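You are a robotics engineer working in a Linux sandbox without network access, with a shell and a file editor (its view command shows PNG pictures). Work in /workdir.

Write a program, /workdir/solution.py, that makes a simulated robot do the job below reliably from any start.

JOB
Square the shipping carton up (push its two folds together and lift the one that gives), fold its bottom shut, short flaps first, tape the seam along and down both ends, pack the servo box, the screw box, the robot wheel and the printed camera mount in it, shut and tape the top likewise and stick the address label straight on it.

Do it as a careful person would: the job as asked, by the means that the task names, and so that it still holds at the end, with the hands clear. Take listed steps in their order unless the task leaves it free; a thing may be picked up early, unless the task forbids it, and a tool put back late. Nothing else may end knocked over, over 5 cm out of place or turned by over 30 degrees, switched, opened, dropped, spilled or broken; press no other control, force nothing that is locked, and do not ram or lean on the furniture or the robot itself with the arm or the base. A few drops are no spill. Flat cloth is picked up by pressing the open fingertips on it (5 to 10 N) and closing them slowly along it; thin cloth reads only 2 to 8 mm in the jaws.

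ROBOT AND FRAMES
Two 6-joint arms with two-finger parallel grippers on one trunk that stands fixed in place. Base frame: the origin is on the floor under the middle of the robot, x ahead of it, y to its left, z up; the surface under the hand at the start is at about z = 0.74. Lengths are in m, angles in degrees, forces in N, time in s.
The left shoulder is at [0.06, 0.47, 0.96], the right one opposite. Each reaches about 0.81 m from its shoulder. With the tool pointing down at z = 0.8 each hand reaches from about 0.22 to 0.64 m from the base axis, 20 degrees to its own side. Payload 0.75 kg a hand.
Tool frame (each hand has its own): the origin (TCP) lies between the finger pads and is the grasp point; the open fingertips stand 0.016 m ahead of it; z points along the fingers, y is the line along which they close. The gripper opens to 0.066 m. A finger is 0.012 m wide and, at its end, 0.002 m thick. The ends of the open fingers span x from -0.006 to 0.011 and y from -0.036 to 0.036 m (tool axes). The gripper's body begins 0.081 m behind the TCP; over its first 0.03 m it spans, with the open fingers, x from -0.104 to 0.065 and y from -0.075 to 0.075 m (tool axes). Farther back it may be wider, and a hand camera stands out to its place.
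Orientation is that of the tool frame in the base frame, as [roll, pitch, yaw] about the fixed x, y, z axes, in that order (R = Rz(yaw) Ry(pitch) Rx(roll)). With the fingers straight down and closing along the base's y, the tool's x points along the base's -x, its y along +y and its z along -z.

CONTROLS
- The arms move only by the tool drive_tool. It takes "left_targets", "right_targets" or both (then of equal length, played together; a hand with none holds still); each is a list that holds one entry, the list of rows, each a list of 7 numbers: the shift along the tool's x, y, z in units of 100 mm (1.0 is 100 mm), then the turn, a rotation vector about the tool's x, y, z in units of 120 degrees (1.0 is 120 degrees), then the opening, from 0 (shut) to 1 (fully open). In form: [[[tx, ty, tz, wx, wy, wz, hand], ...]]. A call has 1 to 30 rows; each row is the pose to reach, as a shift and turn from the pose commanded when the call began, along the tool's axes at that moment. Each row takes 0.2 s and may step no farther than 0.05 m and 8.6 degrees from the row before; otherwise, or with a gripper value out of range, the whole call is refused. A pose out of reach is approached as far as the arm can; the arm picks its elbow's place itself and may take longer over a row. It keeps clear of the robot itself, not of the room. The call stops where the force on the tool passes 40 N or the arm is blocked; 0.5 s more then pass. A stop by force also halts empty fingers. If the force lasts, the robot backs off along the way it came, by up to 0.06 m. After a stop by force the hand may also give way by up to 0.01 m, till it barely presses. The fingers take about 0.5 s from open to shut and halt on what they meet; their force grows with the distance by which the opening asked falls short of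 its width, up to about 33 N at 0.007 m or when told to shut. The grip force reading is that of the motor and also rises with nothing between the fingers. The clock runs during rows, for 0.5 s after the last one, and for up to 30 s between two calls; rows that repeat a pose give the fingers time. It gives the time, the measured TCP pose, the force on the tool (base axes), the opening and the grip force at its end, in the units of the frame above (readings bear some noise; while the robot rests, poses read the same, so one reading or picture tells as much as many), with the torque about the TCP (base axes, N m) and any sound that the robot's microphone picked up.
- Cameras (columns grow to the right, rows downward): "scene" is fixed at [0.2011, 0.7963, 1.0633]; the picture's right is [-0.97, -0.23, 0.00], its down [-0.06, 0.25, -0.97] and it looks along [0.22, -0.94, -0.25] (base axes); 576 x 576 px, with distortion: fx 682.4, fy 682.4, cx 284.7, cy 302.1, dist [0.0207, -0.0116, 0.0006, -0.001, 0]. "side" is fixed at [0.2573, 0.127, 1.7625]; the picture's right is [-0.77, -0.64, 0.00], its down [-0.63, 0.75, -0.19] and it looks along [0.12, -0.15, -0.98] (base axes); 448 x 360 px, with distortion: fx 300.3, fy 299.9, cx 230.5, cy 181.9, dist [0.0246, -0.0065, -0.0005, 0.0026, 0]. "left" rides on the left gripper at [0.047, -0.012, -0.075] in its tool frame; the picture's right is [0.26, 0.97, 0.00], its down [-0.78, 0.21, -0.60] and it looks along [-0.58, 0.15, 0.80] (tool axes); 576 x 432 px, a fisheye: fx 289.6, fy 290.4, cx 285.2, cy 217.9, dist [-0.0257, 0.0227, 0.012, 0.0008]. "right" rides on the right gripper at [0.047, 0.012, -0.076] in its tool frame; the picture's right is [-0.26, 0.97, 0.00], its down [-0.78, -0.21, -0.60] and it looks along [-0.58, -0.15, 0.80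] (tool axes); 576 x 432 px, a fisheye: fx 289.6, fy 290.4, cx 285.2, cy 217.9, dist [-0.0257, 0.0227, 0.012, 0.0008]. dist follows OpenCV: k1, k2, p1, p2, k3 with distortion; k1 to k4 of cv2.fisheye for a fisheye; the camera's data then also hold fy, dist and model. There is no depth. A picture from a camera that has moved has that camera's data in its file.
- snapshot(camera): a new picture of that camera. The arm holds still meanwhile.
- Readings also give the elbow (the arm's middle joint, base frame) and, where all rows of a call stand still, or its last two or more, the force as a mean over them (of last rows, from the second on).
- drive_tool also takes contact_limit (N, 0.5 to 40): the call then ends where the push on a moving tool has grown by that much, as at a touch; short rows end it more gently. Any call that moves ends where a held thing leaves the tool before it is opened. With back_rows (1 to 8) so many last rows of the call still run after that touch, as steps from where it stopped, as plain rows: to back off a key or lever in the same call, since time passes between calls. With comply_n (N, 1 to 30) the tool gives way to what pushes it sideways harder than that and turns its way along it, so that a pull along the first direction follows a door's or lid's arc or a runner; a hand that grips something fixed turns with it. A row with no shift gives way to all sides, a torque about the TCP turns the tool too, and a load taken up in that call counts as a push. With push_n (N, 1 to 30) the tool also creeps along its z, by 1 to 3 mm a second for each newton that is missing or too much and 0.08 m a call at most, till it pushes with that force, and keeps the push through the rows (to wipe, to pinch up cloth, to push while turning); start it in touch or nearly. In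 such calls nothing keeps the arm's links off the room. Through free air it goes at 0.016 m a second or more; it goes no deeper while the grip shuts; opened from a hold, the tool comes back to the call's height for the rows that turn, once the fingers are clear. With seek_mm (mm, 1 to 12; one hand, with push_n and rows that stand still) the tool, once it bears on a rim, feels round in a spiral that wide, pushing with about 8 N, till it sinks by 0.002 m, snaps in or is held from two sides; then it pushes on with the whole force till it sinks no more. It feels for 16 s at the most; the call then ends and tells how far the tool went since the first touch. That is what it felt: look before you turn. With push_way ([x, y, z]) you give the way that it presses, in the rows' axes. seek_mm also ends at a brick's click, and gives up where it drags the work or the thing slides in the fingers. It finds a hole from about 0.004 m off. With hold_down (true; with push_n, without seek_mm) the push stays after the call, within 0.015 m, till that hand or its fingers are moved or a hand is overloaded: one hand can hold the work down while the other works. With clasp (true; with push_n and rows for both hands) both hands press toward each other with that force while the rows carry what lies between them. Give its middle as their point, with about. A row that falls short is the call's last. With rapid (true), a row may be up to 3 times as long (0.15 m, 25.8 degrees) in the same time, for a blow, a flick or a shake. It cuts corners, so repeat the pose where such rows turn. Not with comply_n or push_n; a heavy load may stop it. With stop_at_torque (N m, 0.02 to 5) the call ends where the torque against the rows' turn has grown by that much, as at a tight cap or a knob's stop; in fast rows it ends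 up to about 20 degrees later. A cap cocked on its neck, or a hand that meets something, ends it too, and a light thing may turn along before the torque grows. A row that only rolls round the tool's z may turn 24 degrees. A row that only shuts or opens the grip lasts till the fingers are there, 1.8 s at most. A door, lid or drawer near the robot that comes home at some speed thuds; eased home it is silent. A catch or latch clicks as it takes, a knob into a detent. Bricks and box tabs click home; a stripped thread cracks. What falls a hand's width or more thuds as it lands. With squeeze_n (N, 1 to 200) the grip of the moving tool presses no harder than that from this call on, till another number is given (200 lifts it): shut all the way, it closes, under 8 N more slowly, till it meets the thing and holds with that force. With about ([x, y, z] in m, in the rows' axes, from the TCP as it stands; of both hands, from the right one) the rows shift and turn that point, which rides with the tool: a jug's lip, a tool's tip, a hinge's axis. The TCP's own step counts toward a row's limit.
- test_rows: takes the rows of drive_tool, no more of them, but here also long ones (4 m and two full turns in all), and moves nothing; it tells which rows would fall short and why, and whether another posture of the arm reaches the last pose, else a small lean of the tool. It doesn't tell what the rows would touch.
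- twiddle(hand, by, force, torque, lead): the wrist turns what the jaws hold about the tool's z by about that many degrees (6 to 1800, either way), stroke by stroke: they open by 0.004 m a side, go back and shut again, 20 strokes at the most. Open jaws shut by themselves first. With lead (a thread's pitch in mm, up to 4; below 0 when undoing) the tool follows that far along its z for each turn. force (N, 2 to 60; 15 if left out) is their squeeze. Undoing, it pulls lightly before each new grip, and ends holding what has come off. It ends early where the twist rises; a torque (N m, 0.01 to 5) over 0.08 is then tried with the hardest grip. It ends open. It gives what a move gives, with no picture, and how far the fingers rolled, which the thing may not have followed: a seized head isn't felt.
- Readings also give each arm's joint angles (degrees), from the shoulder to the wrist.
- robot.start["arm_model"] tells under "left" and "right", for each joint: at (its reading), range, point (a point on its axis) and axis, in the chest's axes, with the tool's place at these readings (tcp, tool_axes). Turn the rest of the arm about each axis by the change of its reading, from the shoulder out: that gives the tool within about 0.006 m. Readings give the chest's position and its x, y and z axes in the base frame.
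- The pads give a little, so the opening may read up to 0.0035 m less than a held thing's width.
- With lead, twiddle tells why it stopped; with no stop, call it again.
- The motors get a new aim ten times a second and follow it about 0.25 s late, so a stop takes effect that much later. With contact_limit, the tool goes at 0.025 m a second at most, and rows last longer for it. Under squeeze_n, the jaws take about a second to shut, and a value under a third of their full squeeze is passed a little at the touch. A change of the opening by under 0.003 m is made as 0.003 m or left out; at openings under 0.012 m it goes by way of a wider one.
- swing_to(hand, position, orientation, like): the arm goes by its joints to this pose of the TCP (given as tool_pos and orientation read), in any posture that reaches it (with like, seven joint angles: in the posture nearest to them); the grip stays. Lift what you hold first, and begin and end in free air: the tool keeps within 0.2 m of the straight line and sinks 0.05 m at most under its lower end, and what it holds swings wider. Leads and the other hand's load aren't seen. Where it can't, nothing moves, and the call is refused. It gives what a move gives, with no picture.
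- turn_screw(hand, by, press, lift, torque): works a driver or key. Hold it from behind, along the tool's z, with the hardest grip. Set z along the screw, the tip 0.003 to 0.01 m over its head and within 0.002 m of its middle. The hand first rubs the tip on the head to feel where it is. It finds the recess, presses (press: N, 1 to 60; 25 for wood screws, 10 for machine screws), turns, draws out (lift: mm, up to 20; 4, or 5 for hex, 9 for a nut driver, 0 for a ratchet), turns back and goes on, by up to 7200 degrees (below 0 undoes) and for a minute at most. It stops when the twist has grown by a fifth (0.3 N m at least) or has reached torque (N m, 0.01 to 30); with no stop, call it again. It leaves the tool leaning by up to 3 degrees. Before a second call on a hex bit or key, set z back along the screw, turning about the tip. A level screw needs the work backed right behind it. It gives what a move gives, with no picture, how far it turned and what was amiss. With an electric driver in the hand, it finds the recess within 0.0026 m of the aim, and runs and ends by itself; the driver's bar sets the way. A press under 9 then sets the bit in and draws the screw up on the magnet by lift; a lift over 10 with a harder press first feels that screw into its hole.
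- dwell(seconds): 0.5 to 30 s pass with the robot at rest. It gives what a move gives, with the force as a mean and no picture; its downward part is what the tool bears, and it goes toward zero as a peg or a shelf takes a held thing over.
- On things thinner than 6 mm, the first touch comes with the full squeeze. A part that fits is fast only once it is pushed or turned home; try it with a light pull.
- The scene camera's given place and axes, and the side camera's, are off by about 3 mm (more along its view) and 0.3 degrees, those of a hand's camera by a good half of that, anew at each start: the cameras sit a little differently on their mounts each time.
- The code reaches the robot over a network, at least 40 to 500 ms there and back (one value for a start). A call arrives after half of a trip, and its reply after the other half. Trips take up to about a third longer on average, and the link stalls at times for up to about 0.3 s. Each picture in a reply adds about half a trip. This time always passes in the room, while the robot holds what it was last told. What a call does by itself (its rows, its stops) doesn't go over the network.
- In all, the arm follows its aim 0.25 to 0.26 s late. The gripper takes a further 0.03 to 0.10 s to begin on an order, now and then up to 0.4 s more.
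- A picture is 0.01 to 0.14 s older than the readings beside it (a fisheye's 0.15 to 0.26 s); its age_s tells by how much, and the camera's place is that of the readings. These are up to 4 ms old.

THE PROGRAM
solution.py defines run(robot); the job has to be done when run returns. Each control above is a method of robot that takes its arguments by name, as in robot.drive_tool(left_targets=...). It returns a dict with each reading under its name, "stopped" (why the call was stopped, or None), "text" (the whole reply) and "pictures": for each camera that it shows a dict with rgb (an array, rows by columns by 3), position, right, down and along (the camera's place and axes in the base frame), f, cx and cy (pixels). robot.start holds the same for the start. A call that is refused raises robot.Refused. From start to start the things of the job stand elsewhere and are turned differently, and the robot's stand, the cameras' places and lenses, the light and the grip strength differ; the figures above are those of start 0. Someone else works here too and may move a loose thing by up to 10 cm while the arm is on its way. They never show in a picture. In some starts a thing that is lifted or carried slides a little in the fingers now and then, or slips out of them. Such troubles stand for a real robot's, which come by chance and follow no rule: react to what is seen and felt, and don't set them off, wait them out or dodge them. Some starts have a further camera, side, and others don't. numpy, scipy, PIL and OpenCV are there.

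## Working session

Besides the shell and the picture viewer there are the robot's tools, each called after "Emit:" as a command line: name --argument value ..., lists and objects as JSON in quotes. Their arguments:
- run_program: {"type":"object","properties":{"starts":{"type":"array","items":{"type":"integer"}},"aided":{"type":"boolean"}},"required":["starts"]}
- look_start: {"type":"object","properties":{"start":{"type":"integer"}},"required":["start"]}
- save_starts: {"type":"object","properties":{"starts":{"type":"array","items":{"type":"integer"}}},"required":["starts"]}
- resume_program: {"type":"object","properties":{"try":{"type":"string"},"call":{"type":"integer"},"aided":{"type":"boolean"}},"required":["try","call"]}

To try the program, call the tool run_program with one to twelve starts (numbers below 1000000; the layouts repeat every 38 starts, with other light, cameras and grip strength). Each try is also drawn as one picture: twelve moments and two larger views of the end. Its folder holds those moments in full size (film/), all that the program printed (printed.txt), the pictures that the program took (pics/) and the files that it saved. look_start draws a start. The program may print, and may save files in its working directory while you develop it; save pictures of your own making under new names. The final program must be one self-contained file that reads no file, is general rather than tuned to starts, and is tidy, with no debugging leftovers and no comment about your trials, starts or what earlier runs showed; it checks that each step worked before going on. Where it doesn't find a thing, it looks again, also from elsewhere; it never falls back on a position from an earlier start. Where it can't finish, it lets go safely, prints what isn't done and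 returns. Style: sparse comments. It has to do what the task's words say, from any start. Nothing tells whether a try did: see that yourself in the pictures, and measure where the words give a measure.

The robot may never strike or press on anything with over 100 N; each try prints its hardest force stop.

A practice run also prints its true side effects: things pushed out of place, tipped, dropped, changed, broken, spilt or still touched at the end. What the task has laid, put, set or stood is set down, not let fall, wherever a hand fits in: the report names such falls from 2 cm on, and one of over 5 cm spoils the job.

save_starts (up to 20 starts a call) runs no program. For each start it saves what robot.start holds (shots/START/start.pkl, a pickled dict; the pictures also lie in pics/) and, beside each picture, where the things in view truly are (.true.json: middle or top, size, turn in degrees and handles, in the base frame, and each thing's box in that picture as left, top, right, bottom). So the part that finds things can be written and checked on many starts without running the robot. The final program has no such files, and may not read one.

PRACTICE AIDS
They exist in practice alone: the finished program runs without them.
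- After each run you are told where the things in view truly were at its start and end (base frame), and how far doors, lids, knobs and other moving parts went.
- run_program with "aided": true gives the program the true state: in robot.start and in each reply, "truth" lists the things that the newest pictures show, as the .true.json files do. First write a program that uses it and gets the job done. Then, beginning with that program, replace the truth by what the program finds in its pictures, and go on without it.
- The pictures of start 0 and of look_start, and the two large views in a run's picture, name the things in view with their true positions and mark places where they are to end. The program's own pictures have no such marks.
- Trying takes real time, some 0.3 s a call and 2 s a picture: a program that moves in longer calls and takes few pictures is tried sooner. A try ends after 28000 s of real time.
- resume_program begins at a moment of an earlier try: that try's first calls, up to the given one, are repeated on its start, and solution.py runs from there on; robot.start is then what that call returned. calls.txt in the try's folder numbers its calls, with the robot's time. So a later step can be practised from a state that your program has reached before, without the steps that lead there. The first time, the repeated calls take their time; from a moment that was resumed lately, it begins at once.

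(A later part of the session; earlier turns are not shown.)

```bash
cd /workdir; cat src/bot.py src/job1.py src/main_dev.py
```

```text
# -------------------------------------------------------------------- arms

YIELD = vec(0.65, 0.121, 0.095, 0.35, 0.3, 1.0)
DRAG, DRAG_PER_TORQUE = vec(0.13, 0.17, 0.46, 0.17, 0.2, 0.25), vec(0, 0.07, 0, 0.3, 0, 0)
FAULTS = np.r_[1.2, 0.3, 0.3, 3.0, 2.0, 3.0, [0.002] * 3, [0.003] * 3, [0.005] * 3]
OPEN, TIP = 0.066, 0.016
FREE = np.zeros(3)


def between(a, b, t):
    return (a[0] + (b[0] - a[0]) * t, a[1] @ spun(rotvec(a[1].T @ b[1]) * t), *(u + (v - u) * t for u, v in zip(a[2:], b[2:])))


class Arm:
    """One arm in true coordinates: it allows for its joints' offsets, sag and friction."""

    def __init__(self, side, reply):
        self.side, self.name = side, 'left' if side == LEFT else 'right'
        self.faults, self.way = 0 * FAULTS, np.zeros(6)
        self.white = self.fingers = None
        self.carry()
        self.read(reply)
        self.opening = self.gap
        self.rest()

    def carry(self, width=0.0, origin=None, nose=FREE, weight=0.0):
        self.width, self.origin, self.nose, self.weight = width, origin, nose, weight

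    def read(self, reply):
        R = Rot.from_euler('xyz', reply[self.name + '_orientation'], degrees=True).as_matrix()
        self.reading = vec(*reply[self.name + '_tool_pos']), R
        rough = np.delete(vec(*reply[self.name + '_joint angles']), 2)
        fine = follow(self.side, rough, *self.reading)
        self.angles = fine if fine is not None and np.abs(fine - rough).max() < 0.3 else rough
        self.gap, self.force = reply[self.name + '_finger_gap'], vec(*reply[self.name + '_ft_force'])

    def rest(self):
        self.sent, self.goal, self.aim = self.reading, self.pose, self.q
        self.trim, self.push = np.zeros(6), FREE

    def recalibrate(self, faults):
        self.aim, self.faults = self.aim + (faults - self.faults)[:6], faults
        self.goal = self.posed(self.aim)

    def posed(self, q):
        p, R = forward(self.side, q)
        return p + self.faults[12:], R

    def solve(self, q, p, R):
        return follow(self.side, q, p - self.faults[12:], R)

    @property
    def q(self):
        return self.angles + self.faults[:6]

    @property
    def pose(self):
        return self.posed(self.q)

    @property
    def short(self):
        return self.goal[0] - self.pose[0]

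    def command(self, p, R, push):
        """What to send so that the tool comes to a pose and pushes there with a force."""
        q = self.solve(self.aim, p, R)
        if q is None or margin(q) < -2:
            raise Failed('the %s hand cannot reach %s' % (self.name, np.round(p, 2)))
        self.way = np.clip(self.way + (q - self.aim) / 0.15, -1, 1)
        self.trim = self.trim * math.exp(-norm(q - self.aim) / 150)
        self.aim, self.goal, self.push = q, (p, R), push
        load = torques(self.side, q, [(push, self.nose), (self.weight * Z, self.nose / 2)])
        q = q - self.faults[:6] + YIELD * load + self.way * (DRAG + DRAG_PER_TORQUE * np.abs(load)) + self.trim
        q[2] = max(q[2], 13)
        return forward(self.side, q)

    def correct(self, gain=1.0, most=6.0):
        error = self.aim - self.q
        error[np.abs(error) < 0.1] = 0
        self.way = np.where(error * self.way < 0, np.sign(error), self.way)
        self.trim = np.clip(self.trim + gain * error, -most, most)

    def postures(self, poses):
        return postures(self.side, [(pose[0] - self.faults[12:], pose[1]) for pose in poses])

    def ease(self, poses):
        return max((least for _, least in self.postures(poses)), default=-np.inf)


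class Robot:
    def __init__(self, robot):
        self.api = robot
        self.left, self.right = self.arms = Arm(LEFT, robot.start), Arm(RIGHT, robot.start)
        self.heard = ''

    def take(self, reply):
        for arm in self.arms:
            arm.read(reply)
        self.heard += ' '.join(line for line in reply['text'].split('\n') if line.startswith('heard')) + ' '
        return reply

    def move(self, ways, step=0.04, spin=7.0, insist=0, **options):
        """Takes each arm through its waypoints (place, axes, opening, push); None keeps a value. False if stopped."""
        now = {arm: (*arm.goal, arm.opening, arm.push) for arm in ways}
        rows = []
        for k in range(max(map(len, ways.values()))):
            then = {}
            for arm, way in ways.items():
                point = (tuple(way[min(k, len(way) - 1)]) + (None,) * 4)[:4]
                then[arm] = tuple(old if new is None else new for old, new in zip(now[arm], point))
            n = math.ceil(max(max(norm(then[arm][0] - now[arm][0]) / step, angle_between(then[arm][1], now[arm][1]) / spin,
                                  norm(then[arm][3] - now[arm][3]) / 4, 0.5) for arm in ways) - 1e-6)
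            rows += [{arm: between(now[arm], then[arm], (i + 1) / n) for arm in ways} for i in range(n)]
            now = then
        self.heard = ''
        for _ in range(insist + 1):
            kept = {arm: dict(vars(arm)) for arm in ways}
            try:
                orders = [{arm: (*arm.command(p, R, push), gap) for arm, (p, R, gap, push) in row.items()} for row in rows]
            except Failed:
                for arm in ways:
                    vars(arm).update(kept[arm])
                raise
            rows = rows[self.play(orders, **options):]
            if not rows:
                return True
        return False

    def play(self, orders, **options):
        """Sends the orders in steps that the controls accept; gives how many of them were carried out."""
        last = {arm: (*arm.sent, arm.opening) for arm in self.arms}
        steps = []
        for k, order in enumerate(orders):
            order = {**last, **order}
            n = math.ceil(max(max(norm(order[arm][0] - last[arm][0]) / 0.0495, angle_between(order[arm][1], last[arm][1]) / 8.5, 1)
                              for arm in last))
            steps += [(k, {arm: between(last[arm], order[arm], (i + 1) / n) for arm in last}) for i in range(n)]
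            last = order
        size = math.ceil(len(steps) / math.ceil(len(steps) / 30))
        for i in range(0, len(steps), size):
            part, targets = steps[i:i + size], {}
            for arm in last:
                p0, R0 = arm.sent
                targets[arm.name + '_targets'] = [[
                    [*map(float, R0.T @ (p - p0) * 10), *map(float, np.degrees(rotvec(R0.T @ R)) / 120), float(np.clip(gap / OPEN, 0, 1))]
                    for p, R, gap in (row[arm] for _, row in part)]]
            reply = self.take(self.api.drive_tool(**targets, **options))
            row = re.search(r'stopped in row (\d+)', reply['text'])
            k, reached = part[min(int(row[1]), len(part)) - 1 if row else -1]
            for arm in last:
                *arm.sent, arm.opening = reached[arm]
            if not self.went(reply):
                return k
        return len(orders)

    def went(self, reply):
        """Whether a move ran to its end. A lost load is a failure."""
        halted = [arm for arm in self.arms if reply['stopped'] or arm.name + ' hand out of reach' in reply['text']]
        for arm in halted:
            arm.rest()
        for arm in self.arms:
            if arm.width and (arm.gap < arm.width - 0.008 or arm.name + ' hand): the held thing left' in (reply['stopped'] or '')):
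                arm.carry()
                raise Failed('something slipped out of the %s hand' % arm.name)
        return not halted

    def settle(self, *arms, within=0.002, tries=2):
        for _ in range(tries):
            off = [arm for arm in arms if norm(arm.short) > within]
            if off:
                for arm in off:
                    arm.correct()
                self.move({arm: [()] for arm in off})

    def grip(self, arm, opening, **options):
        return self.move({arm: [(None, None, opening)] * 2}, **options)

    def wait(self, seconds):
        self.take(self.api.dwell(seconds=seconds))

    def swing(self, arm, q):
        kept = dict(vars(arm))
        arm.aim, arm.trim = q, np.zeros(6)
        p, R = arm.command(*arm.posed(q), FREE)
        try:
            reply = self.take(self.api.swing_to(hand=arm.name, position=p.tolist(), like=np.insert(q, 2, 0).tolist(),
                                                orientation=Rot.from_matrix(R).as_euler('xyz', degrees=True).tolist()))
        except self.api.Refused:
            vars(arm).update(kept)
            return False
        arm.sent = p, R
        return self.went(reply)

    def route(self, arm, path, height, opening):
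        """Waypoints to the start of a path in a posture that suits it; where only a swing gets there, the arm swings now."""
        p, R = path[0][:2]
        first, last = (highest(arm, *pose, height) for pose in (arm.goal, (p, R)))
        for q, least in sorted(arm.postures(path), key=lambda k: -min(k[1], 14) - k[1] / 100 - 4 * (k[0][4] * arm.aim[4] > 0)):
            if least < -5:
                break
            q0, q1, start, end = arm.solve(arm.aim, *first), arm.solve(q, *last), first[0], last[0]
            shares = np.linspace(0, 1, math.ceil(max(norm(end - start) / 0.04, np.abs(q1 - q0).max() / 7, 1)) + 1)[1:]
            bowed = [(*arm.posed(q0 + (q1 - q0) * t), opening) for t in shares]
            straight = [(start + (end - start) * t, pose[1], opening) for t, pose in zip(shares, bowed)]
            level = [(vec(*bow[0][:2], pose[0][2]), *pose[1:]) for bow, pose in zip(bowed, straight)]
            for way in (straight, bowed, level):
                if joins(arm, [first] + way, q1) and min(pose[0][2] for pose in way) > min(start[2], end[2]) - 0.02:
                    return [first] + way + [(p, R, opening)]
            self.move({arm: [first]})
            if self.swing(arm, q1):
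                return [(p, R, opening)]
        raise Failed('the %s hand cannot reach %s' % (arm.name, np.round(p, 2)))

    def travel(self, paths, height, opening=None):
        """Brings each arm to the start of its path by way of a safe height."""
        ways = {arm: self.route(arm, path, height, opening) for arm, path in paths.items()}
        longest = max(map(len, ways.values()))
        ways = {arm: way[:-1] + (way[-2:-1] or [()]) * (longest - len(way)) + way[-1:] for arm, way in ways.items()}
        if not self.move(ways, step=0.045, spin=8) and any(norm(arm.pose[0] - path[0][0]) > 0.012 for arm, path in paths.items()):
            raise Failed('something is in the way of the hands')

    def look(self, arm):
        shot = Shot(self.api.snapshot(camera=arm.name)['pictures'][arm.name], arm.white, arm)
        shot.fingers = arm.fingers if arm.gap > 0.06 else None
        return shot


def highest(arm, p, R, height):
    """The pose over p, up to a height and leaning as little as may be, that the arm still reaches."""
    axis = np.cross(p - shoulder(arm.side), Z)
    poses = ((vec(p[0], p[1], z), turn(axis, lean) @ R) for z in np.arange(height, p[2], -0.02) for lean in range(0, 41, 8))
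    least = min(arm.ease([(p, R)]) - 1, 4)
    return next((pose for pose in poses if arm.ease([(p, R), pose]) > least), (p, R))


def joins(arm, way, end):
    q = arm.aim
    for pose in way:
        q = arm.solve(q, *pose[:2])
        if q is None or margin(q) < 2 or abs(q[4]) < 8:
            return False
    return np.abs(q - end).max() < 20


# ------------------------------------------------------------------ the job

SURVEY = (((0.34, 0.10, 1.03, -25, 95), (0.32, -0.47, 1.05, 0, 95)), ((0.33, 0.24, 1.05, -10, 102), (0.36, -0.22, 1.06, 0, 104)),
          ((0.42, 0.14, 1.0, -90, 62), (0.42, -0.33, 1.0, 90, 66)), ((0.30, 0.12, 1.02, -10, 66), (0.30, -0.25, 1.02, 5, 68)))
FARTHER = (((0.33, 0.02, 1.02, -50, 80), (0.33, -0.58, 1.03, -20, 85)), ((0.42, 0.3, 1.03, -20, 85), (0.38, -0.1, 1.02, 40, 80)))
OVER_GUN = ((0.36, -0.22, 1.06, 0, 104), (0.42, -0.32, 1.02, -90, 62), (0.32, -0.44, 1.05, 0, 92), (0.36, -0.6, 1.04, -15, 88),
            (0.4, -0.66, 1.0, 70, 62))
HIGH = 1.05


def posed(x, y, z, azimuth, dip):
    return vec(x, y, z), pointing(azimuth, dip)


class Bench:
    """Knows where the things lie, and moves the items and the flat carton about."""

    def __init__(self, robot):
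        self.bot = Robot(robot)
        self.left, self.right = self.arms = self.bot.arms
        self.items, self.gun, self.label = {}, None, None
        self.tube = self.box = self.depth = None
        self.taped = self.astray = False

    @property
    def flat(self):
        return self.tube[:3]

    @property
    def height(self):
        """The height at which the hands pass over the carton."""
        lying = 0.97 if self.tube is not None and self.tube[3] > 10 else 0.9
        return lying if self.box is None else max(lying, TABLE + self.depth + 0.18)

    def views(self, stations, arms=None):
        shots = []
        for station in stations:
            paths = {arm: [posed(x, y, max(z, self.height + 0.01), *way)] for arm, (x, y, z, *way) in zip(arms or self.arms, station)}
            self.bot.travel(paths, 0, OPEN)
            shots += [self.bot.look(arm) for arm in paths]
        return shots

    def survey(self):
        for arm in self.arms:
            self.bot.swing(arm, arm.q)
        every = []
        for stations in (SURVEY, FARTHER, SURVEY):
            every += self.views(stations)
            shots = {arm: [shot for shot in every if shot.arm is arm] for arm in self.arms}
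            for arm in self.arms:
                arm.white = np.median([shot.white for shot in shots[arm]], 0)
                dark = np.max([shot.light for shot in shots[arm]], 0) < -0.6
                arm.fingers = cv2.dilate(dark.astype(np.float32), np.ones((5, 5)))
                for shot in shots[arm]:
                    shot.balance(arm.white)
                    shot.fingers = arm.fingers
            faults = calibrate(self.arms, shots)
            if faults is None:
                continue
            for arm, found in zip(self.arms, faults):
                arm.recalibrate(found)
            carton, label, gun = find_flat(every), find_label(every), find_gun(every)
            items = {name: find_item(every, name) for name in ITEMS}
            if not any(place is None for place in (carton, label, gun, *items.values())):
                self.tube, self.label, self.gun, self.items = np.r_[carton, 0], label, gun, items
                self.front, self.end = find_rims(every)
                return self.choose_site()
        raise Failed('the carton, the items, the label and the tape gun were not all found')

    def fixtures(self):
        return [solid(0, 0, 0, (0.36, 1.4, 0.1)), solid(*self.label, (0.122, 0.122, 0.078), 0.026), solid(*self.label, (*LABEL, 0.028), above=0.05),
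                solid(*self.gun, (0.13, 0.03, 0.048), -0.09, -0.018), solid(*self.gun, (0.07, 0.104, 0.058), 0.036, 0.01),
                solid(*self.gun, (0.104, 0.07, 0.058), 0.036, 0.01), solid(*self.gun, (0.07, 0.06, 0.058), 0.12, -0.033)]

    def loose(self, but=None):
        return [solid(*place, ITEMS[name][1]) for name, place in self.items.items() if name != but]

    def watch(self, target, arms=None, wide=1.0):
        """Pictures of a spot from both sides."""
        paths = {}
        for arm in arms or self.arms:
            azimuth = bearing(target - shoulder(arm.side))
            options = [(target - wide * far * slant(heading(azimuth + k), dip), pointing(azimuth + k, dip + 10))
                       for dip in (62, 52, 42, 72, 32) for k in (0, -20, 20) for far in (0.24, 0.3)]
            paths[arm] = [next((pose for pose in options if arm.ease([pose]) > 12 and pose[0][2] > target[2] + 0.15),
                               max(options, key=lambda pose: arm.ease([pose])))]
        self.bot.travel(paths, self.height, OPEN)
        return [self.bot.look(arm) for arm in paths]

    def rest(self, *arms):
        poses = {arm: posed(0.3, 0.36 * arm.side, HIGH, -25 * arm.side, 85) for arm in arms}
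        paths = {arm: [pose] for arm, pose in poses.items() if norm(arm.goal[0] - pose[0]) > 0.02}
        if paths:
            self.bot.travel(paths, HIGH, OPEN)

    def other(self, arm):
        return self.right if arm is self.left else self.left

    def choose_site(self):
        """Where the carton is to stand: in reach of both hands, with room to be turned."""
        def cost(p):
            return abs(p[1] + 0.14) + abs(p[0] - 0.35) + 5 * max(0, 0.15 - clearance(p[None], self.fixtures()))
        spots = grid((self.front + 0.1, 0.45), (-0.25, -0.09), 0.005).reshape(-1, 3)
        self.site = np.r_[min(spots, key=cost)[:2], -82]
        self.dock = vec(self.front + 0.05, self.site[1] + 0.18)

    def opening(self, place, slack=1.0):
        """How the left hand leans if the carton can be opened and stood up from this place, else None."""
        solids = self.fixtures()
        spread = flat_print(place)
        if spread[:, 0].max() > max(0.59, flat_print(self.flat)[:, 0].max()) or place[0] < self.front + 0.075 * slack:
            return None
        fars = [far_fold(place, square) for square in (0, 45, 90)]
        back = 0.015 * heading(place[2])
        if min(clearance(spread, solids), clearance(spread + 0.06 * Z, solids) - 0.004) < 0.01 * slack - 0.004:
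            return None
        if clearance(hand_points(fars + [moved(fars[0], back)], 0), solids) < 0.012 * slack:
            return None
        if self.right.ease(fars) < 16 * slack:
            return None
        if any(clearance(footprint(*(place + (self.site - place) * t), 0.22, 0.252 - 0.07 * t), solids) < 0.012 * slack for t in (0.3, 0.6)):
            return None
        for skew in sorted((0, -12, -24), key=lambda skew: -min(self.left.ease([near_fold(place, skew)]), 19)) + [12]:
            low = near_fold(place, skew)
            if self.left.ease([low]) > 14 * slack and clearance(hand_points([low, moved(low, -back)], 0), solids) > 0.015 * slack:
                for dip in (55, 45, 35):
                    if self.left.ease([near_fold(place, skew, dip, raised) for raised in (0, 25, 52)]) > 10 * slack:
                        return (skew, dip) if self.left.ease(standing_up(self.left, place, self.site, ON_FLAPS)) > 7 * slack else None
        return None

    def choose_flat(self):
        """The place nearest to where the flat carton lies from which it can be opened."""
        if self.opening(self.flat, 0.8):
            return self.flat
        places = [vec(x, y, yaw) for x in np.arange(0.3, 0.47, 0.015) for y in np.arange(-0.27, 0.03, 0.015) for yaw in range(-115, -59, 5)]
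        places.sort(key=lambda place: norm((place - self.flat) * (1, 1, 0.003)))
        for slack in (1.3, 1.0, 0.8, 0.6):
            for place in places:
                if self.opening(place, slack):
                    return place
        raise Failed('there is no room to open the carton')


def _wrap(cls, name, after=None):
    old = getattr(cls, name)
    def new(self, *a, **k):
        r = old(self, *a, **k)
        say(name, *(after(self, r, *a) if after else ()))
        return r
    setattr(cls, name, new)


_best_fit = best_fit
def best_fit(*a, **k):
    f = _best_fit(*a, **k)
    say('fit', iv(f.x * np.r_[1000, 1000, np.ones(len(f.x) - 2)]), 'share %.2f' % f.share, *state())
    return f


_move = Robot.move
def _moved(self, ways, *a, **k):
    r = _move(self, ways, *a, **k)
    self.moved = list(ways)
    if self.heard.strip() and not self.loud: say('~', self.heard.strip()[7:], gun_state(JOB).split('ro')[-1])
    if getattr(self, 'loud', False) and not k.get('spin') == 8: hands('')
    return r
Robot.move = _moved


def stages(job, todo, ck=None):
    import traceback
    if ck: restore(job, '/workdir/runs/%s/ck_%s.pkl' % ck)
    for name, step in todo:
        for k in range(TRIES):
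            try:
                if k: job.let_go(); job.review()
                step()
                mark(job, name)
                break
            except Exception as e:
                say('FAILED', repr(e), *[l.strip()[20:] for l in traceback.format_exc().split('\n') if 'line' in l][-4:] * (not isinstance(e, Failed) or 'reach [' in repr(e) or 'way of' in repr(e) or 'slipped' in repr(e)))
                if k == 0: mark(job, 'failed_' + name)
                if k + 1 == TRIES or not isinstance(e, Failed): return print('FAILED', repr(e))
    job.let_go()


TRIES = 4


def true_rim(job):
    top, u, w = job.rim(); c = truth().get('shipping carton')
    if not c: return top, u, w
    u = heading(c['yaw']) * np.sign(heading(c['yaw']) @ u); w = np.cross(Z, u); f = np.array(c['centre'])
    return f + w * 0.0769 * np.sign((top - f) @ w) + TALL / 2 * Z, u, w


def gun_state(job):
    from scipy.optimize import least_squares
    g = truth().get('red tape gun')
    if not g or not job.right.weight: return ''
    p, R = job.right.pose
    c, h, H = np.array(g['centre']), np.array(g['handles'][0]), np.column_stack([Z, Y, -X])
    def held(x):
        G = R @ turn(Y, x[2]) @ turn(X, x[3]) @ H
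        return p - G @ (GUN_GRIP + vec(x[0], 0, x[1])) + R[:, 1] * x[4], G
    def res(x):
        o, G = held(x)
        return np.r_[(o - c) / 0.001, (o + G @ vec(-0.094, -0.018, 0) - h) / 0.001, x / vec(0.02, 0.02, 20, 20, 0.003)]
    G = held(least_squares(res, np.zeros(5), x_scale=[0.01, 0.01, 5, 5, 0.01]).x)[1]
    ro = c + G @ vec(0.141, -0.05, 0); top, u, w = true_rim(job); B = np.column_stack([u, w, Z]); g = B.T @ G
    return 'n %s/%s ro %s phi %.0f/%.0f' % (iv(R.T @ (ro - p) * 1000), iv(job.right.nose * 1000), iv((ro - top - 0.003 * Z) @ B * 1000), math.degrees(math.atan2(-g[2, 0], -g[0, 0])), math.degrees(math.asin(g[2, 2])))


_hands = hands
def hands(tag=''):
    _hands(tag + ' ' + (gun_state(JOB) if 'JOB' in globals() else ''))
_jinit = Job.__init__
def _jstart(self, robot):
    _jinit(self, robot)
    global JOB
    JOB = self
Job.__init__ = _jstart
for _n in ('fold_short', 'crease', 'fold_long', 'hold_shut', 'take_gun', 'lay_gun', 'tape', 'stand', 'spread', 'tip_over'):
    _wrap(Job, _n, lambda s, r, *a: state())
_wrap(Job, 'lower', lambda s, r, *a: (a[0], r, iv(s.right.short * 1000), iv(s.box * np.r_[1000, 1000, np.ones(6)]), *state()))
_least = least_tape
def least_tape(*a):
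    r = _least(*a); say('least_tape %.2f' % r); return r
_tape = Job.tape
def _taping(self):
    truth(['scene']); r = _tape(self); truth(['scene']); return r
Job.tape = _taping
_see_roller = Job.see_roller
def _sr(self, *a):
    r = _see_roller(self, *a)
    if not r: say('NO ROLLER', a)
    truth(['scene'] * 0)
    return r
Job.see_roller = _sr
def label_state():
    T = truth(['scene']); l, c = T.get('address label'), T.get('shipping carton')
    if not l or not c: return (l and iv(np.array(l['centre']) * 1000),)
    top, u, w = true_rim(JOB)
    return 'label', iv((np.array(l['centre']) - top) @ np.column_stack([u, w, Z]) * 1000), 'yaw %.0f' % wrap(l['yaw'] - c['yaw'] - 90, 180), l['foot_top_z']
for _n in ('take_label', 'lay_label', 'smooth_label'):
    _wrap(Job, _n, lambda s, r, *a: (r, *label_state()))
for _n in ('bend', 'drag', 'nudge', 'search'):
    _wrap(Job, _n, lambda s, r, *a: ())
def item_state(s, r, arm, name, grasp, *a):
    t = truth().get(name.replace('camera', 'printed camera'))
    return arm.name[0], name[:5], r, grasp[:2], iv(s.items[name] * (1000, 1000, 1)), t and iv(np.array(t['centre']) * 1000)
for _n in ('pick', 'shift'):
    _wrap(Job, _n, item_state)
def gun_truth():
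    g = truth().get('red tape gun')
    return g and '%s %.0f tilt %s' % (iv(np.array(g['centre']) * 1000), g['yaw'], g.get('tilt'))
_fallen = find_fallen
def find_fallen(shots):
    r = _fallen(shots); say('fallen', r if r is None else iv(r * (1000, 1000, 1, 1)), 'true', gun_truth()); return r
for _n in ('topple', 'retrieve_gun'):
    _wrap(Job, _n, lambda s, r, *a: (gun_truth(),))
```

```bash
cd /workdir; cat src/job3.py src/job6.py src/job7.py
```

```text
class Job(Bench):
    def see_box(self, *guesses):
        """Place, squareness and flaps of the standing carton."""
        for wide in (1.15, 1.4):
            shots = self.watch(vec(*guesses[0][:2], TABLE + self.depth + 0.04), wide=wide)
            fit = fit_box(shots, self.depth, guesses)
            if fit.share > 0.55:
                self.box = fit.x
                return shots
        raise Failed('the carton is not to be seen')

    def see_carton(self):
        """Looks whether the carton lies or stands, where both may be, and how."""
        if self.tube is None:
            return self.see_box(self.box, self.flaps(90, 90, 90, 90), self.flaps(53, 89, 53, 89), self.flaps(0, 80, 0, 80))
        places = [place[:3] for place in (self.tube, self.box) if place is not None]
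        for wide in (1.2, 1.45):
            shots = self.watch(vec(*np.mean(places, 0)[:2], TABLE + 0.06 * len(places)), wide=wide)
            squares = (85, 2, 40) if self.depth is None else (88,)
            fit = tube = best_fit(shots, lambda *x: lying(*x, 90 * self.taped), [np.r_[place, k] for place in places for k in squares], np.r_[PLACE, 15])
            if self.box is not None:
                box = fit_box(shots, self.depth, [np.r_[place, self.box[3:]] for place in places[::-1]])
                fit = max(tube, box, key=lambda fit: fit.share)
            if fit.share > 0.6:
                self.tube, self.box = (fit.x, None) if fit is tube else (None, fit.x)
                return shots
        raise Failed('the carton is not to be seen')

    def bend(self, place, squeeze, higher):
        """Pushes the two folds together, lifts the right one and bends the walls past square, so that they stay."""
        def push(square, force):
            self.bot.move({left: [(*low, None, 0.5 * force * u)], right: [(*moved(far_fold(place, square), lift), None, -force * u)]},
                          step=0.012, insist=2)

        left, right, u = self.left, self.right, heading(place[2])
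        lean = self.opening(place[:3], 0.3) or (0, 45)
        out = unit(flat(vec(*place[:2], 0) - shoulder(LEFT)))
        brace, first = u - 0.6 * out * (out @ u), place[3] * (place[3] > 10)
        low, rising = near_fold(place, *lean), [near_fold(place, *lean, raised) for raised in (5, 10, 18, 26, 34, 42, 50)]
        starts = {left: moved(low, -0.013 * u), right: moved(far_fold(place, first), 0.013 * u)}
        self.bot.travel({left: [moved(starts[left], 0.015 * Z), low] + rising,
                         right: [moved(starts[right], 0.01 * Z), far_fold(place, 45), far_fold(place, 86)]}, self.height, 0)
        self.bot.settle(left, right)
        self.bot.move({left: [moved(starts[left], -0.005 * Z)], right: [moved(starts[right], -0.0117 * Z * (not first))]}, step=0.007)
        level = np.clip([arm.pose[0][2] - starts[arm][0][2] for arm in self.arms], -0.012, (0.005, -0.003))
        low, lift = moved(low, (level[0] - 0.001) * Z), (level[1] + 0.0077 + higher) * Z * (not first)
        self.bot.move({right: [moved(starts[right], lift - 0.004 * u)]})
        self.bot.settle(right, within=0.0006, tries=3)
        for force in (0, 4, 8):
            push(first, force)
        if not first:
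            for square, force in [(0, 12), (3.5, 12)] + [(7.5, force) for force in np.arange(12, squeeze + 1, 3.5)]:
                push(square, force)
        for square in (10, 14, 19, 25, 32, 40, 50, 62, 74, 86):
            if square > first:
                push(square, np.interp(square, (10, 35, 86), (12 if first else squeeze, 10, 8)))
            span = norm(right.pose[0] + TIP * right.pose[1][:, 2] - left.pose[0] - TIP * left.pose[1][:, 2])
            if square == 32 and not first and span > 0.359:
                for square in (20, 10, 0):
                    push(square, 6)
                break
        else:
            self.bot.move({left: [(*moved(pose, 0.003 * u), None, 8 * brace) for pose in rising]}, step=0.012, insist=2)
            self.bot.wait(6)
            self.bot.move({left: [(*pose, None, 2 * brace) for pose in rising[::-1] + [moved(low, 0.004 * Z)]]}, step=0.015, insist=2)
        self.bot.move({arm: [(None, None, None, FREE), moved(arm.goal, way + 0.02 * Z), moved(arm.goal, way + 0.08 * Z)]
                       for arm, way in ((left, -0.03 * u), (right, 0.05 * u * (square > 40) + 0.005 * u))}, step=0.015, insist=2)

    def square_up(self):
        for squeeze, higher in ((22.5, 0), (22.5, 0.001), (26, 0), (26, -0.001), (26, 0.002)):
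            if self.tube[3] < 10:
                self.lay_out()
            if self.tube[3] < 76:
                place, self.tube = self.tube, np.r_[self.flat, 85]
                self.bend(place, squeeze, higher)
                self.see_carton()
        if self.tube[3] < 76:
            raise Failed('the carton does not stay square')

    def stand(self, depth):
        """Takes the lying carton by its upper flap and stands it with that end up."""
        if self.box is not None:
            return
        arm, u = self.left, heading(self.tube[2])
        path = standing_up(arm, self.tube + np.r_[(WIDE * cos(self.tube[3]) * u)[:2], 0, 0], self.site, depth)
        before = moved(path[0], -0.042 * heading(self.tube[2] + 90))
        self.rest(self.right)
        self.bot.travel({arm: [moved(before, 0.03 * Z), before] + path}, 1.0, 0.045)
        self.bot.move({arm: [before]})
        self.bot.settle(arm)
        self.bot.move({arm: [path[0]]}, step=0.02)
        self.bot.grip(arm, 0, squeeze_n=200)
        self.depth, self.box = depth, np.r_[self.site, 90, 0, 0, 0, 0]
        arm.carry(CARD)
        self.bot.move({arm: [moved(pose, 0.002 * Z) for pose in path[1:]] + path[-1:]}, step=0.02, insist=1)
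        self.bot.settle(arm, within=0.005, tries=1)
        self.open(arm, 0.042)
        self.bot.move({arm: [hover(path[-1], 0.06)]}, step=0.03)
        self.see_carton()
        if self.box is None:
            raise Failed('the carton did not come to stand')

    def cage(self, by, shift):
        """Paths on which the open hands, each astride one of two opposite upright edges, turn the carton and shift it."""
        def path(arm, corner, dip, follow):
            poses, home = [], 120 if arm is self.left else -100
            for out, up, t in [(0.014, 0.06, 0), (0.014, 0, 0)] + [(0.001, 0, t) for t in np.linspace(0, 1, 7)] + [(0.014, 0, 1), (0.014, 0.06, 1)]:
                yaw = self.box[2] + by * t
                away = yaw + corner
                tip = top + t * shift + turn(Z, yaw) @ (np.sign(heading(corner)) * (0.1085, 0.0785, 0)) + (out - 0.033) * heading(away)
                lean = away + np.clip((1 - follow) * wrap(home - away), -32, 32)
                poses.append(by_tip(tip + (up - 0.035) * Z, frame(slant(-heading(lean), dip), y=heading(away - 90))))
            return poses

        top, plans = self.rim()[0], []
        for corner in (45, 135, 225, 315):
            if abs(wrap(self.box[2] + by / 2 + corner - 120)) < 65:
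                best = {arm: max(((self.grade(arm, poses, OPEN, self.fixtures()), poses) for dip in dips for follow in (1, 0.6, 0.2)
                                  for poses in [path(arm, corner + 90 - 90 * arm.side, dip, follow)]), key=lambda plan: plan[0])
                        for arm, dips in ((self.left, (55, 63, 47)), (self.right, (68, 76, 60)))}
                plans.append((min(grade for grade, _ in best.values()), {arm: poses for arm, (_, poses) in best.items()}))
        return max(plans, key=lambda plan: plan[0])

    def turn_box(self, yaw, about=False):
        """Turns the standing carton to a direction, or by half a turn more, and brings it back to the site."""
        for _ in range(8):
            by, shift = yaw - 180 * about - self.box[2], flat(self.site - self.box[:3])
            if abs(by) < 6 and norm(shift) < 0.022:
                self.box[2] += 180 * about
                return
            for strokes in (1, 2, 3, 4):
                grade, paths = self.cage(by / strokes, shift)
                if grade > 0.6 and abs(by) < 100 * strokes:
                    break
            self.bot.travel(paths, self.height, OPEN)
            self.bot.settle(*self.arms, within=0.004, tries=1)
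            self.bot.move({arm: path[1:3] for arm, path in paths.items()}, step=0.015, insist=1)
            self.follow({arm: path[3:-2] for arm, path in paths.items()}, 0.014)
            self.bot.move({arm: path[-2:] for arm, path in paths.items()}, step=0.02, insist=1)
            guess = self.box + np.r_[shift[:2], by / strokes, np.zeros(5)]
            self.see_box(guess, (guess + self.box) / 2, self.box)
        raise Failed('the carton could not be turned')

    def tip_over(self):
        """Clasps the end walls by their upper near corners and lays the carton on its far wall, the open end towards the robot."""
        def at(arm, spot, force, out=0.0):
            way = u * arm.side
            return (*by_pad(spot - (0.108 + out) * way, bearing(way), 55, OPEN), force * way)

        if self.tube is not None:
            return
        self.turn_box(-83)
        top, u, w = self.rim()
        corner = top - 0.06 * w - 0.016 * Z
        edge = flat(top) + (self.front + 0.025 + 0.105 * abs(u[0]) - top[0]) / w[0] * w + TABLE * Z
        reach = math.hypot(0.138, corner[2] - TABLE)
        arc = [edge + reach * (sin(a) * w + cos(a) * Z) for a in (6, 16, 26, 36, 44, 50)]
        spots = [corner, corner + 0.02 * Z, edge + (reach + 0.004) * Z] + arc
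        self.bot.travel({arm: [at(arm, corner + 0.04 * Z, 0, 0.02)] + [at(arm, spot, 0) for spot in spots] for arm in self.arms}, self.height, OPEN)
        self.bot.move({arm: [at(arm, corner, 0, 0.015)] for arm in self.arms})
        self.bot.settle(*self.arms)
        self.tube = np.r_[(edge + ON_FLAPS * w)[:2], self.box[2], 90]
        self.bot.move({arm: [at(arm, corner, force) for force in (0, 3, 6)] for arm in self.arms}, step=0.008)
        for spot in spots[1:]:
            self.bot.move({arm: [at(arm, spot, 6)] for arm in self.arms}, step=0.01, insist=1)
        self.bot.move({arm: [at(arm, arc[-1], 0), at(arm, arc[-1], 0, 0.02), at(arm, arc[-1] + 0.06 * Z, 0, 0.025)] for arm in self.arms}, step=0.015)
        self.see_carton()
        if self.tube is None:
            raise Failed('the carton did not tip over')

    def stowing(self, name, height=0.0):
        """The right hand with an item over its place in the carton, leaning so that it keeps off the flaps."""
        (top, u, w), (along, side) = self.rim(), SLOTS[name]
        end = np.sign(along)
        R = turn(w, -6 * end) @ turn(u, 13 * side) @ pointing(bearing(-end * u), 90)
        along = np.interp(height, (0.035, 0.05), (along, end * min(abs(along), 0.03)))
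        return flat(top) + along * u + 0.032 * side * w + (TABLE + 0.038 + height) * Z, R

    def lower(self, name):
        """Brings the held item down into the carton; False if something is in the way."""
        arm = self.right
        for height in (0.09, 0.075, 0.062, 0.05, 0.035, 0.018, 0):
            self.bot.move({arm: [self.stowing(name, height)]}, step=0.02)
            if arm.pose[0][2] > self.stowing(name, height)[0][2] + 0.012:
                return False
            self.bot.settle(arm, within=0.003, tries=int(height in (0.09, 0.035)))
        return True

    def upright_grip(self, name, place):
        """The grade of the right hand's best grip from straight above, across the item's narrow side, and that grip."""
        solids = self.obstacles(name)
        grips = [grasp for grasp in grasps(name) if grasp[1] == 90 and (grasp[0] % 180 == 0 or name in ROUND_ABOUT)]
        return max((self.grade(self.right, [holding(place, grasp), hover(holding(place, grasp))], OPEN, solids), grasp)
                   for grasp in grips)

    def convey(self, name):
        """Brings an item within the right hand's reach."""
        spots = [np.r_[self.dock + (dx, dy), yaw] for dy in (0, -0.015, 0.015) for dx in (0, 0.03, 0.06) for yaw in range(0, 360, 30)]
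        grades = [self.upright_grip(name, spot)[0] for spot in spots]
        spots = [spot for spot, grade in zip(spots, grades) if grade > max(0.6 * max(grades), 0)]
        grade, grasp, target, arm = max(((*self.plan_shift(arm, name, spots), arm) for arm in self.arms), key=lambda plan: plan[0])
        if grade <= 0:
            return self.nudge(name)
        self.shift(arm, name, grasp, target)

    def stow(self, name):
        arm, (grade, grasp) = self.right, self.upright_grip(name, self.items[name])
        if grade <= 0 or not self.pick(arm, name, grasp):
            return
        self.bot.travel({arm: [self.stowing(name, 0.16), self.stowing(name)]}, self.height)
        if self.lower(name):
            self.open(arm, 0.013)
        above = arm.pose[0][2] - self.stowing(name)[0][2]
        self.bot.move({arm: [self.stowing(name, height) for height in (0.035, 0.05, 0.16) if height > above]}, step=0.025, insist=1)
        if arm.width:
            self.put_down(arm, arm.origin, self.height)
        self.see_box(self.box)

    def stowed(self, name):
        """Whether an item shows on the carton's floor, seen from straight above."""
        self.rest(self.left)
        self.bot.travel({self.right: [self.stowing(name, 0.2)]}, self.height, OPEN)
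        place, score = spot_item([self.bot.look(self.right)], name, around(self.box, 0.11))
        top, u, w = self.rim()
        return score > 0.15 and (np.abs((place - top)[:2] @ np.c_[u, w][:2]) < (LONG / 2, WIDE / 2)).all()

    def pack(self):
        for name in list(self.items):
            for _ in range(6):
                self.spread()
                if self.stowed(name):
                    del self.items[name]
                    break
                if self.upright_grip(name, self.items[name])[0] < 0.3:
                    self.convey(name)
                    self.see_box(self.box)
                self.stow(name)
            else:
                raise Failed('the %s could not be packed' % name)

    def plan_label(self):
        """The left hand's skew against the label, and its way onto the loose end and off the feeder."""
        def grade(skew, path):
            laying = [on_label(aim - back * u + up * Z, bearing(u), dip, skew) for back, up, dip in ((0, 0.075, 20), (0.06, 0.01, 25))]
            return min(self.grade(self.left, path, 0.03, [solid(*self.box[:3], (0.218, 0.158, 0.106))]), self.left.ease(laying) / 12, 0.7)

        (x, y, yaw), (top, u, w) = self.label, self.rim()
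        way, aim = heading(yaw), top - 0.045 * u - LABEL_ASIDE * w
        end = vec(x, y, LABEL_Z + 0.002) - LABEL[0] / 2 * way
        steps = (0.032, 0.03), (0.03, 0.005), (0, 0), (0.01, 0.03), (0.035, 0.09)
        return max(((skew, [on_label(end - back * way + up * Z, yaw, dip, skew) for back, up in steps])
                    for skew in (0, -15, 15, -30, 30, -45) for dip in (20, 27, 34)), key=lambda plan: grade(*plan))

    def take_label(self):
        """Pinches the label's loose end and peels it off the feeder; gives the hand's skew against it."""
        arm = self.left
        self.rest(self.right)
        for wide in (1.0, 1.3, 1.0):
            found = find_label(self.watch(vec(*self.label[:2], LABEL_Z), [arm], wide), around(self.label, 0.16))
            if found is not None and norm((found - self.label) * (1, 1, 0.002)) < 0.012:
                break
            self.label = self.label if found is None else found
        else:
            raise Failed('the label is not on its feeder')
        skew, path = self.plan_label()
        self.bot.travel({arm: path}, self.height, 0.024)
        self.bot.move({arm: path[1:2]})
        self.bot.settle(arm)
        self.bot.move({arm: path[2:3]}, step=0.015)
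        self.bot.settle(arm, within=0.003, tries=1)
        self.bot.grip(arm, 0, squeeze_n=15)
        self.bot.wait(0.5)
        self.bot.move({arm: path[3:]}, step=0.012, insist=2)
        return skew

    def smoothing(self, along, gap, height=0.0, push=FREE):
        top, u, w = self.rim()
        return (*by_tip(top + along * u - LABEL_ASIDE * w + (height + 0.002) * Z, pointing(bearing(-u), 65)), gap, push)

    def lay_label(self, skew):
        """Lines the held label up over the near flap, lays it down and presses its far end on; False if the hand is empty."""
        def at(back, up, dip=20, gap=0.0):
            return (*on_label(end - back * u + up * Z, yaw, dip, skew), gap)

        left, right, (top, u, w) = self.left, self.right, self.rim()
        end = aim = top - 0.045 * u - 0.008 * w + 0.002 * Z
        yaw, guess = bearing(u), np.r_[aim[:2], bearing(u), aim[2] + 0.075]
        self.bot.travel({right: [(aim + 0.18 * u + 0.17 * Z, pointing(bearing(-u), 55))]}, HIGH, OPEN)
        self.bot.travel({left: [at(0, 0.075), at(0.014, 0.006, 25), at(0.07, 0.012, 25)]}, 0.99)
        for _ in range(4):
            self.bot.settle(left)
            shots = [self.bot.look(right)]
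            fit = max((Fit(shots, lambda x: [held_label(*x)], guess + (0, 0, k, 0), (0.012, 0.012, 10, 0.005), (24, 16, 10, 6, 4, 3)[skip:])
                       for k in (0, -12, 12) for skip in (0, 2)), key=lambda fit: fit.share)
            if fit.share < 0.3:
                return False
            off = (guess - fit.x) * (1 if fit.share > 0.65 else 0.5)
            end, yaw = end + flat(off), yaw + off[2]
            if norm(off[:3] * (1, 1, 0.002)) < 0.005:
                break
            self.bot.move({left: [at(0, 0.075)]})
        end = end + (0.008 - LABEL_ASIDE) * w
        self.bot.move({left: [at(0, 0.075)]})
        self.bot.settle(left)
        for pose in (at(0, 0.052), at(0.003, 0.035), at(0.007, 0.02, 22), at(0.01, 0.007, 25)):
            self.bot.move({left: [pose]}, step=0.01)
            left.correct(0.5)
        self.bot.travel({right: [self.smoothing(0.045, 0.04, 0.03), self.smoothing(0, 0.04)]}, 0.9, 0.04)
        self.bot.settle(right)
        for along in (0.045, 0.015):
            self.bot.move({right: [self.smoothing(along, 0.04, 0.008), self.smoothing(along, 0.04, 0, -6 * Z), ()]}, step=0.012)
            if along > 0.02:
                self.bot.move({right: [self.smoothing(along, 0.04, 0.008)]})
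        self.bot.move({left: [at(0.01, 0.011, 25, 0.014)] * 3 + [at(0.06, 0.011, 25, 0.014), at(0.09, 0.08, 35, OPEN)]}, step=0.01, insist=2, squeeze_n=200)
        return True

    def smooth_label(self):
        """The left hand steadies the carton while the right hand strokes the label from end to end."""
        top, u, w = self.rim()
        steady = [(*by_tip(top - 0.088 * u + 0.04 * w + up * Z, pointing(bearing(u), 50)), 0.03, -force * Z) for up, force in ((0.04, 0), (0.002, 0), (0.002, 12))]
        self.bot.travel({self.left: steady}, 0.9, 0.03)
        self.bot.move({self.left: steady}, step=0.015)
        for gap in (0.052, 0.018):
            for end in (-0.052, 0.052):
                self.bot.move({self.right: [self.smoothing(self.right.goal[0] @ u - top @ u - 0.007, None, 0.012), self.smoothing(0, gap, 0.012), (),
                                            self.smoothing(0, gap, 0, -5 * Z), self.smoothing(end, gap, 0, 2 * np.sign(end) * u - 5 * Z)]}, step=0.012)
        self.bot.move({self.left: steady[::-1], self.right: [self.smoothing(0.052, 0.018), self.smoothing(0.052, 0.018, 0.05)]}, step=0.02)

    def stick_label(self):
        for _ in range(3):
            skew = self.take_label()
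            if self.lay_label(skew):
                self.smooth_label()
                shots, (top, u, w) = self.see_box(self.box), self.rim()
                fit = Fit(shots, lambda x: [label(*x, top[2] + 0.002)], np.r_[(top - LABEL_ASIDE * w)[:2], bearing(u)], PLACE, (20, 12, 6, 4, 3))
                if fit.share < 0.5 or abs(fit.x[2] - bearing(u)) > 6:
                    raise Failed('the label does not lie straight')
                return
            self.bot.grip(self.left, OPEN, squeeze_n=200)
        raise Failed('the label could not be taken')

    def let_go(self):
        """Lays down what the hands hold and takes them clear."""
        for arm in self.arms:
            if arm.origin is None:
                arm.carry()
                self.bot.move({arm: [(*arm.pose, None, FREE)]}, step=0.02, insist=1)
                self.open(arm)
            self.bot.move({arm: [(None, None, None, FREE), highest(arm, *arm.goal, arm.goal[0][2] + 0.06)]}, step=0.02, insist=1)
        if self.right.weight:
            self.lay_gun()
        for arm in sorted(self.arms, key=lambda arm: -arm.side * arm.goal[0][1]):
            if arm.width:
                self.put_down(arm, arm.origin, self.height)
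            self.rest(arm)

    def review(self):
        """Looks where the things are after a mishap."""
        if self.gun is None:
            return
        if self.items:
            shots = self.views(SURVEY + FARTHER)
            found = {name: find_item(shots, name, WHOLE_TOP) for name in self.items}
            self.items.update({name: place for name, place in found.items() if place is not None})
        self.see_carton()
        if self.astray:
            self.retrieve_gun()
```

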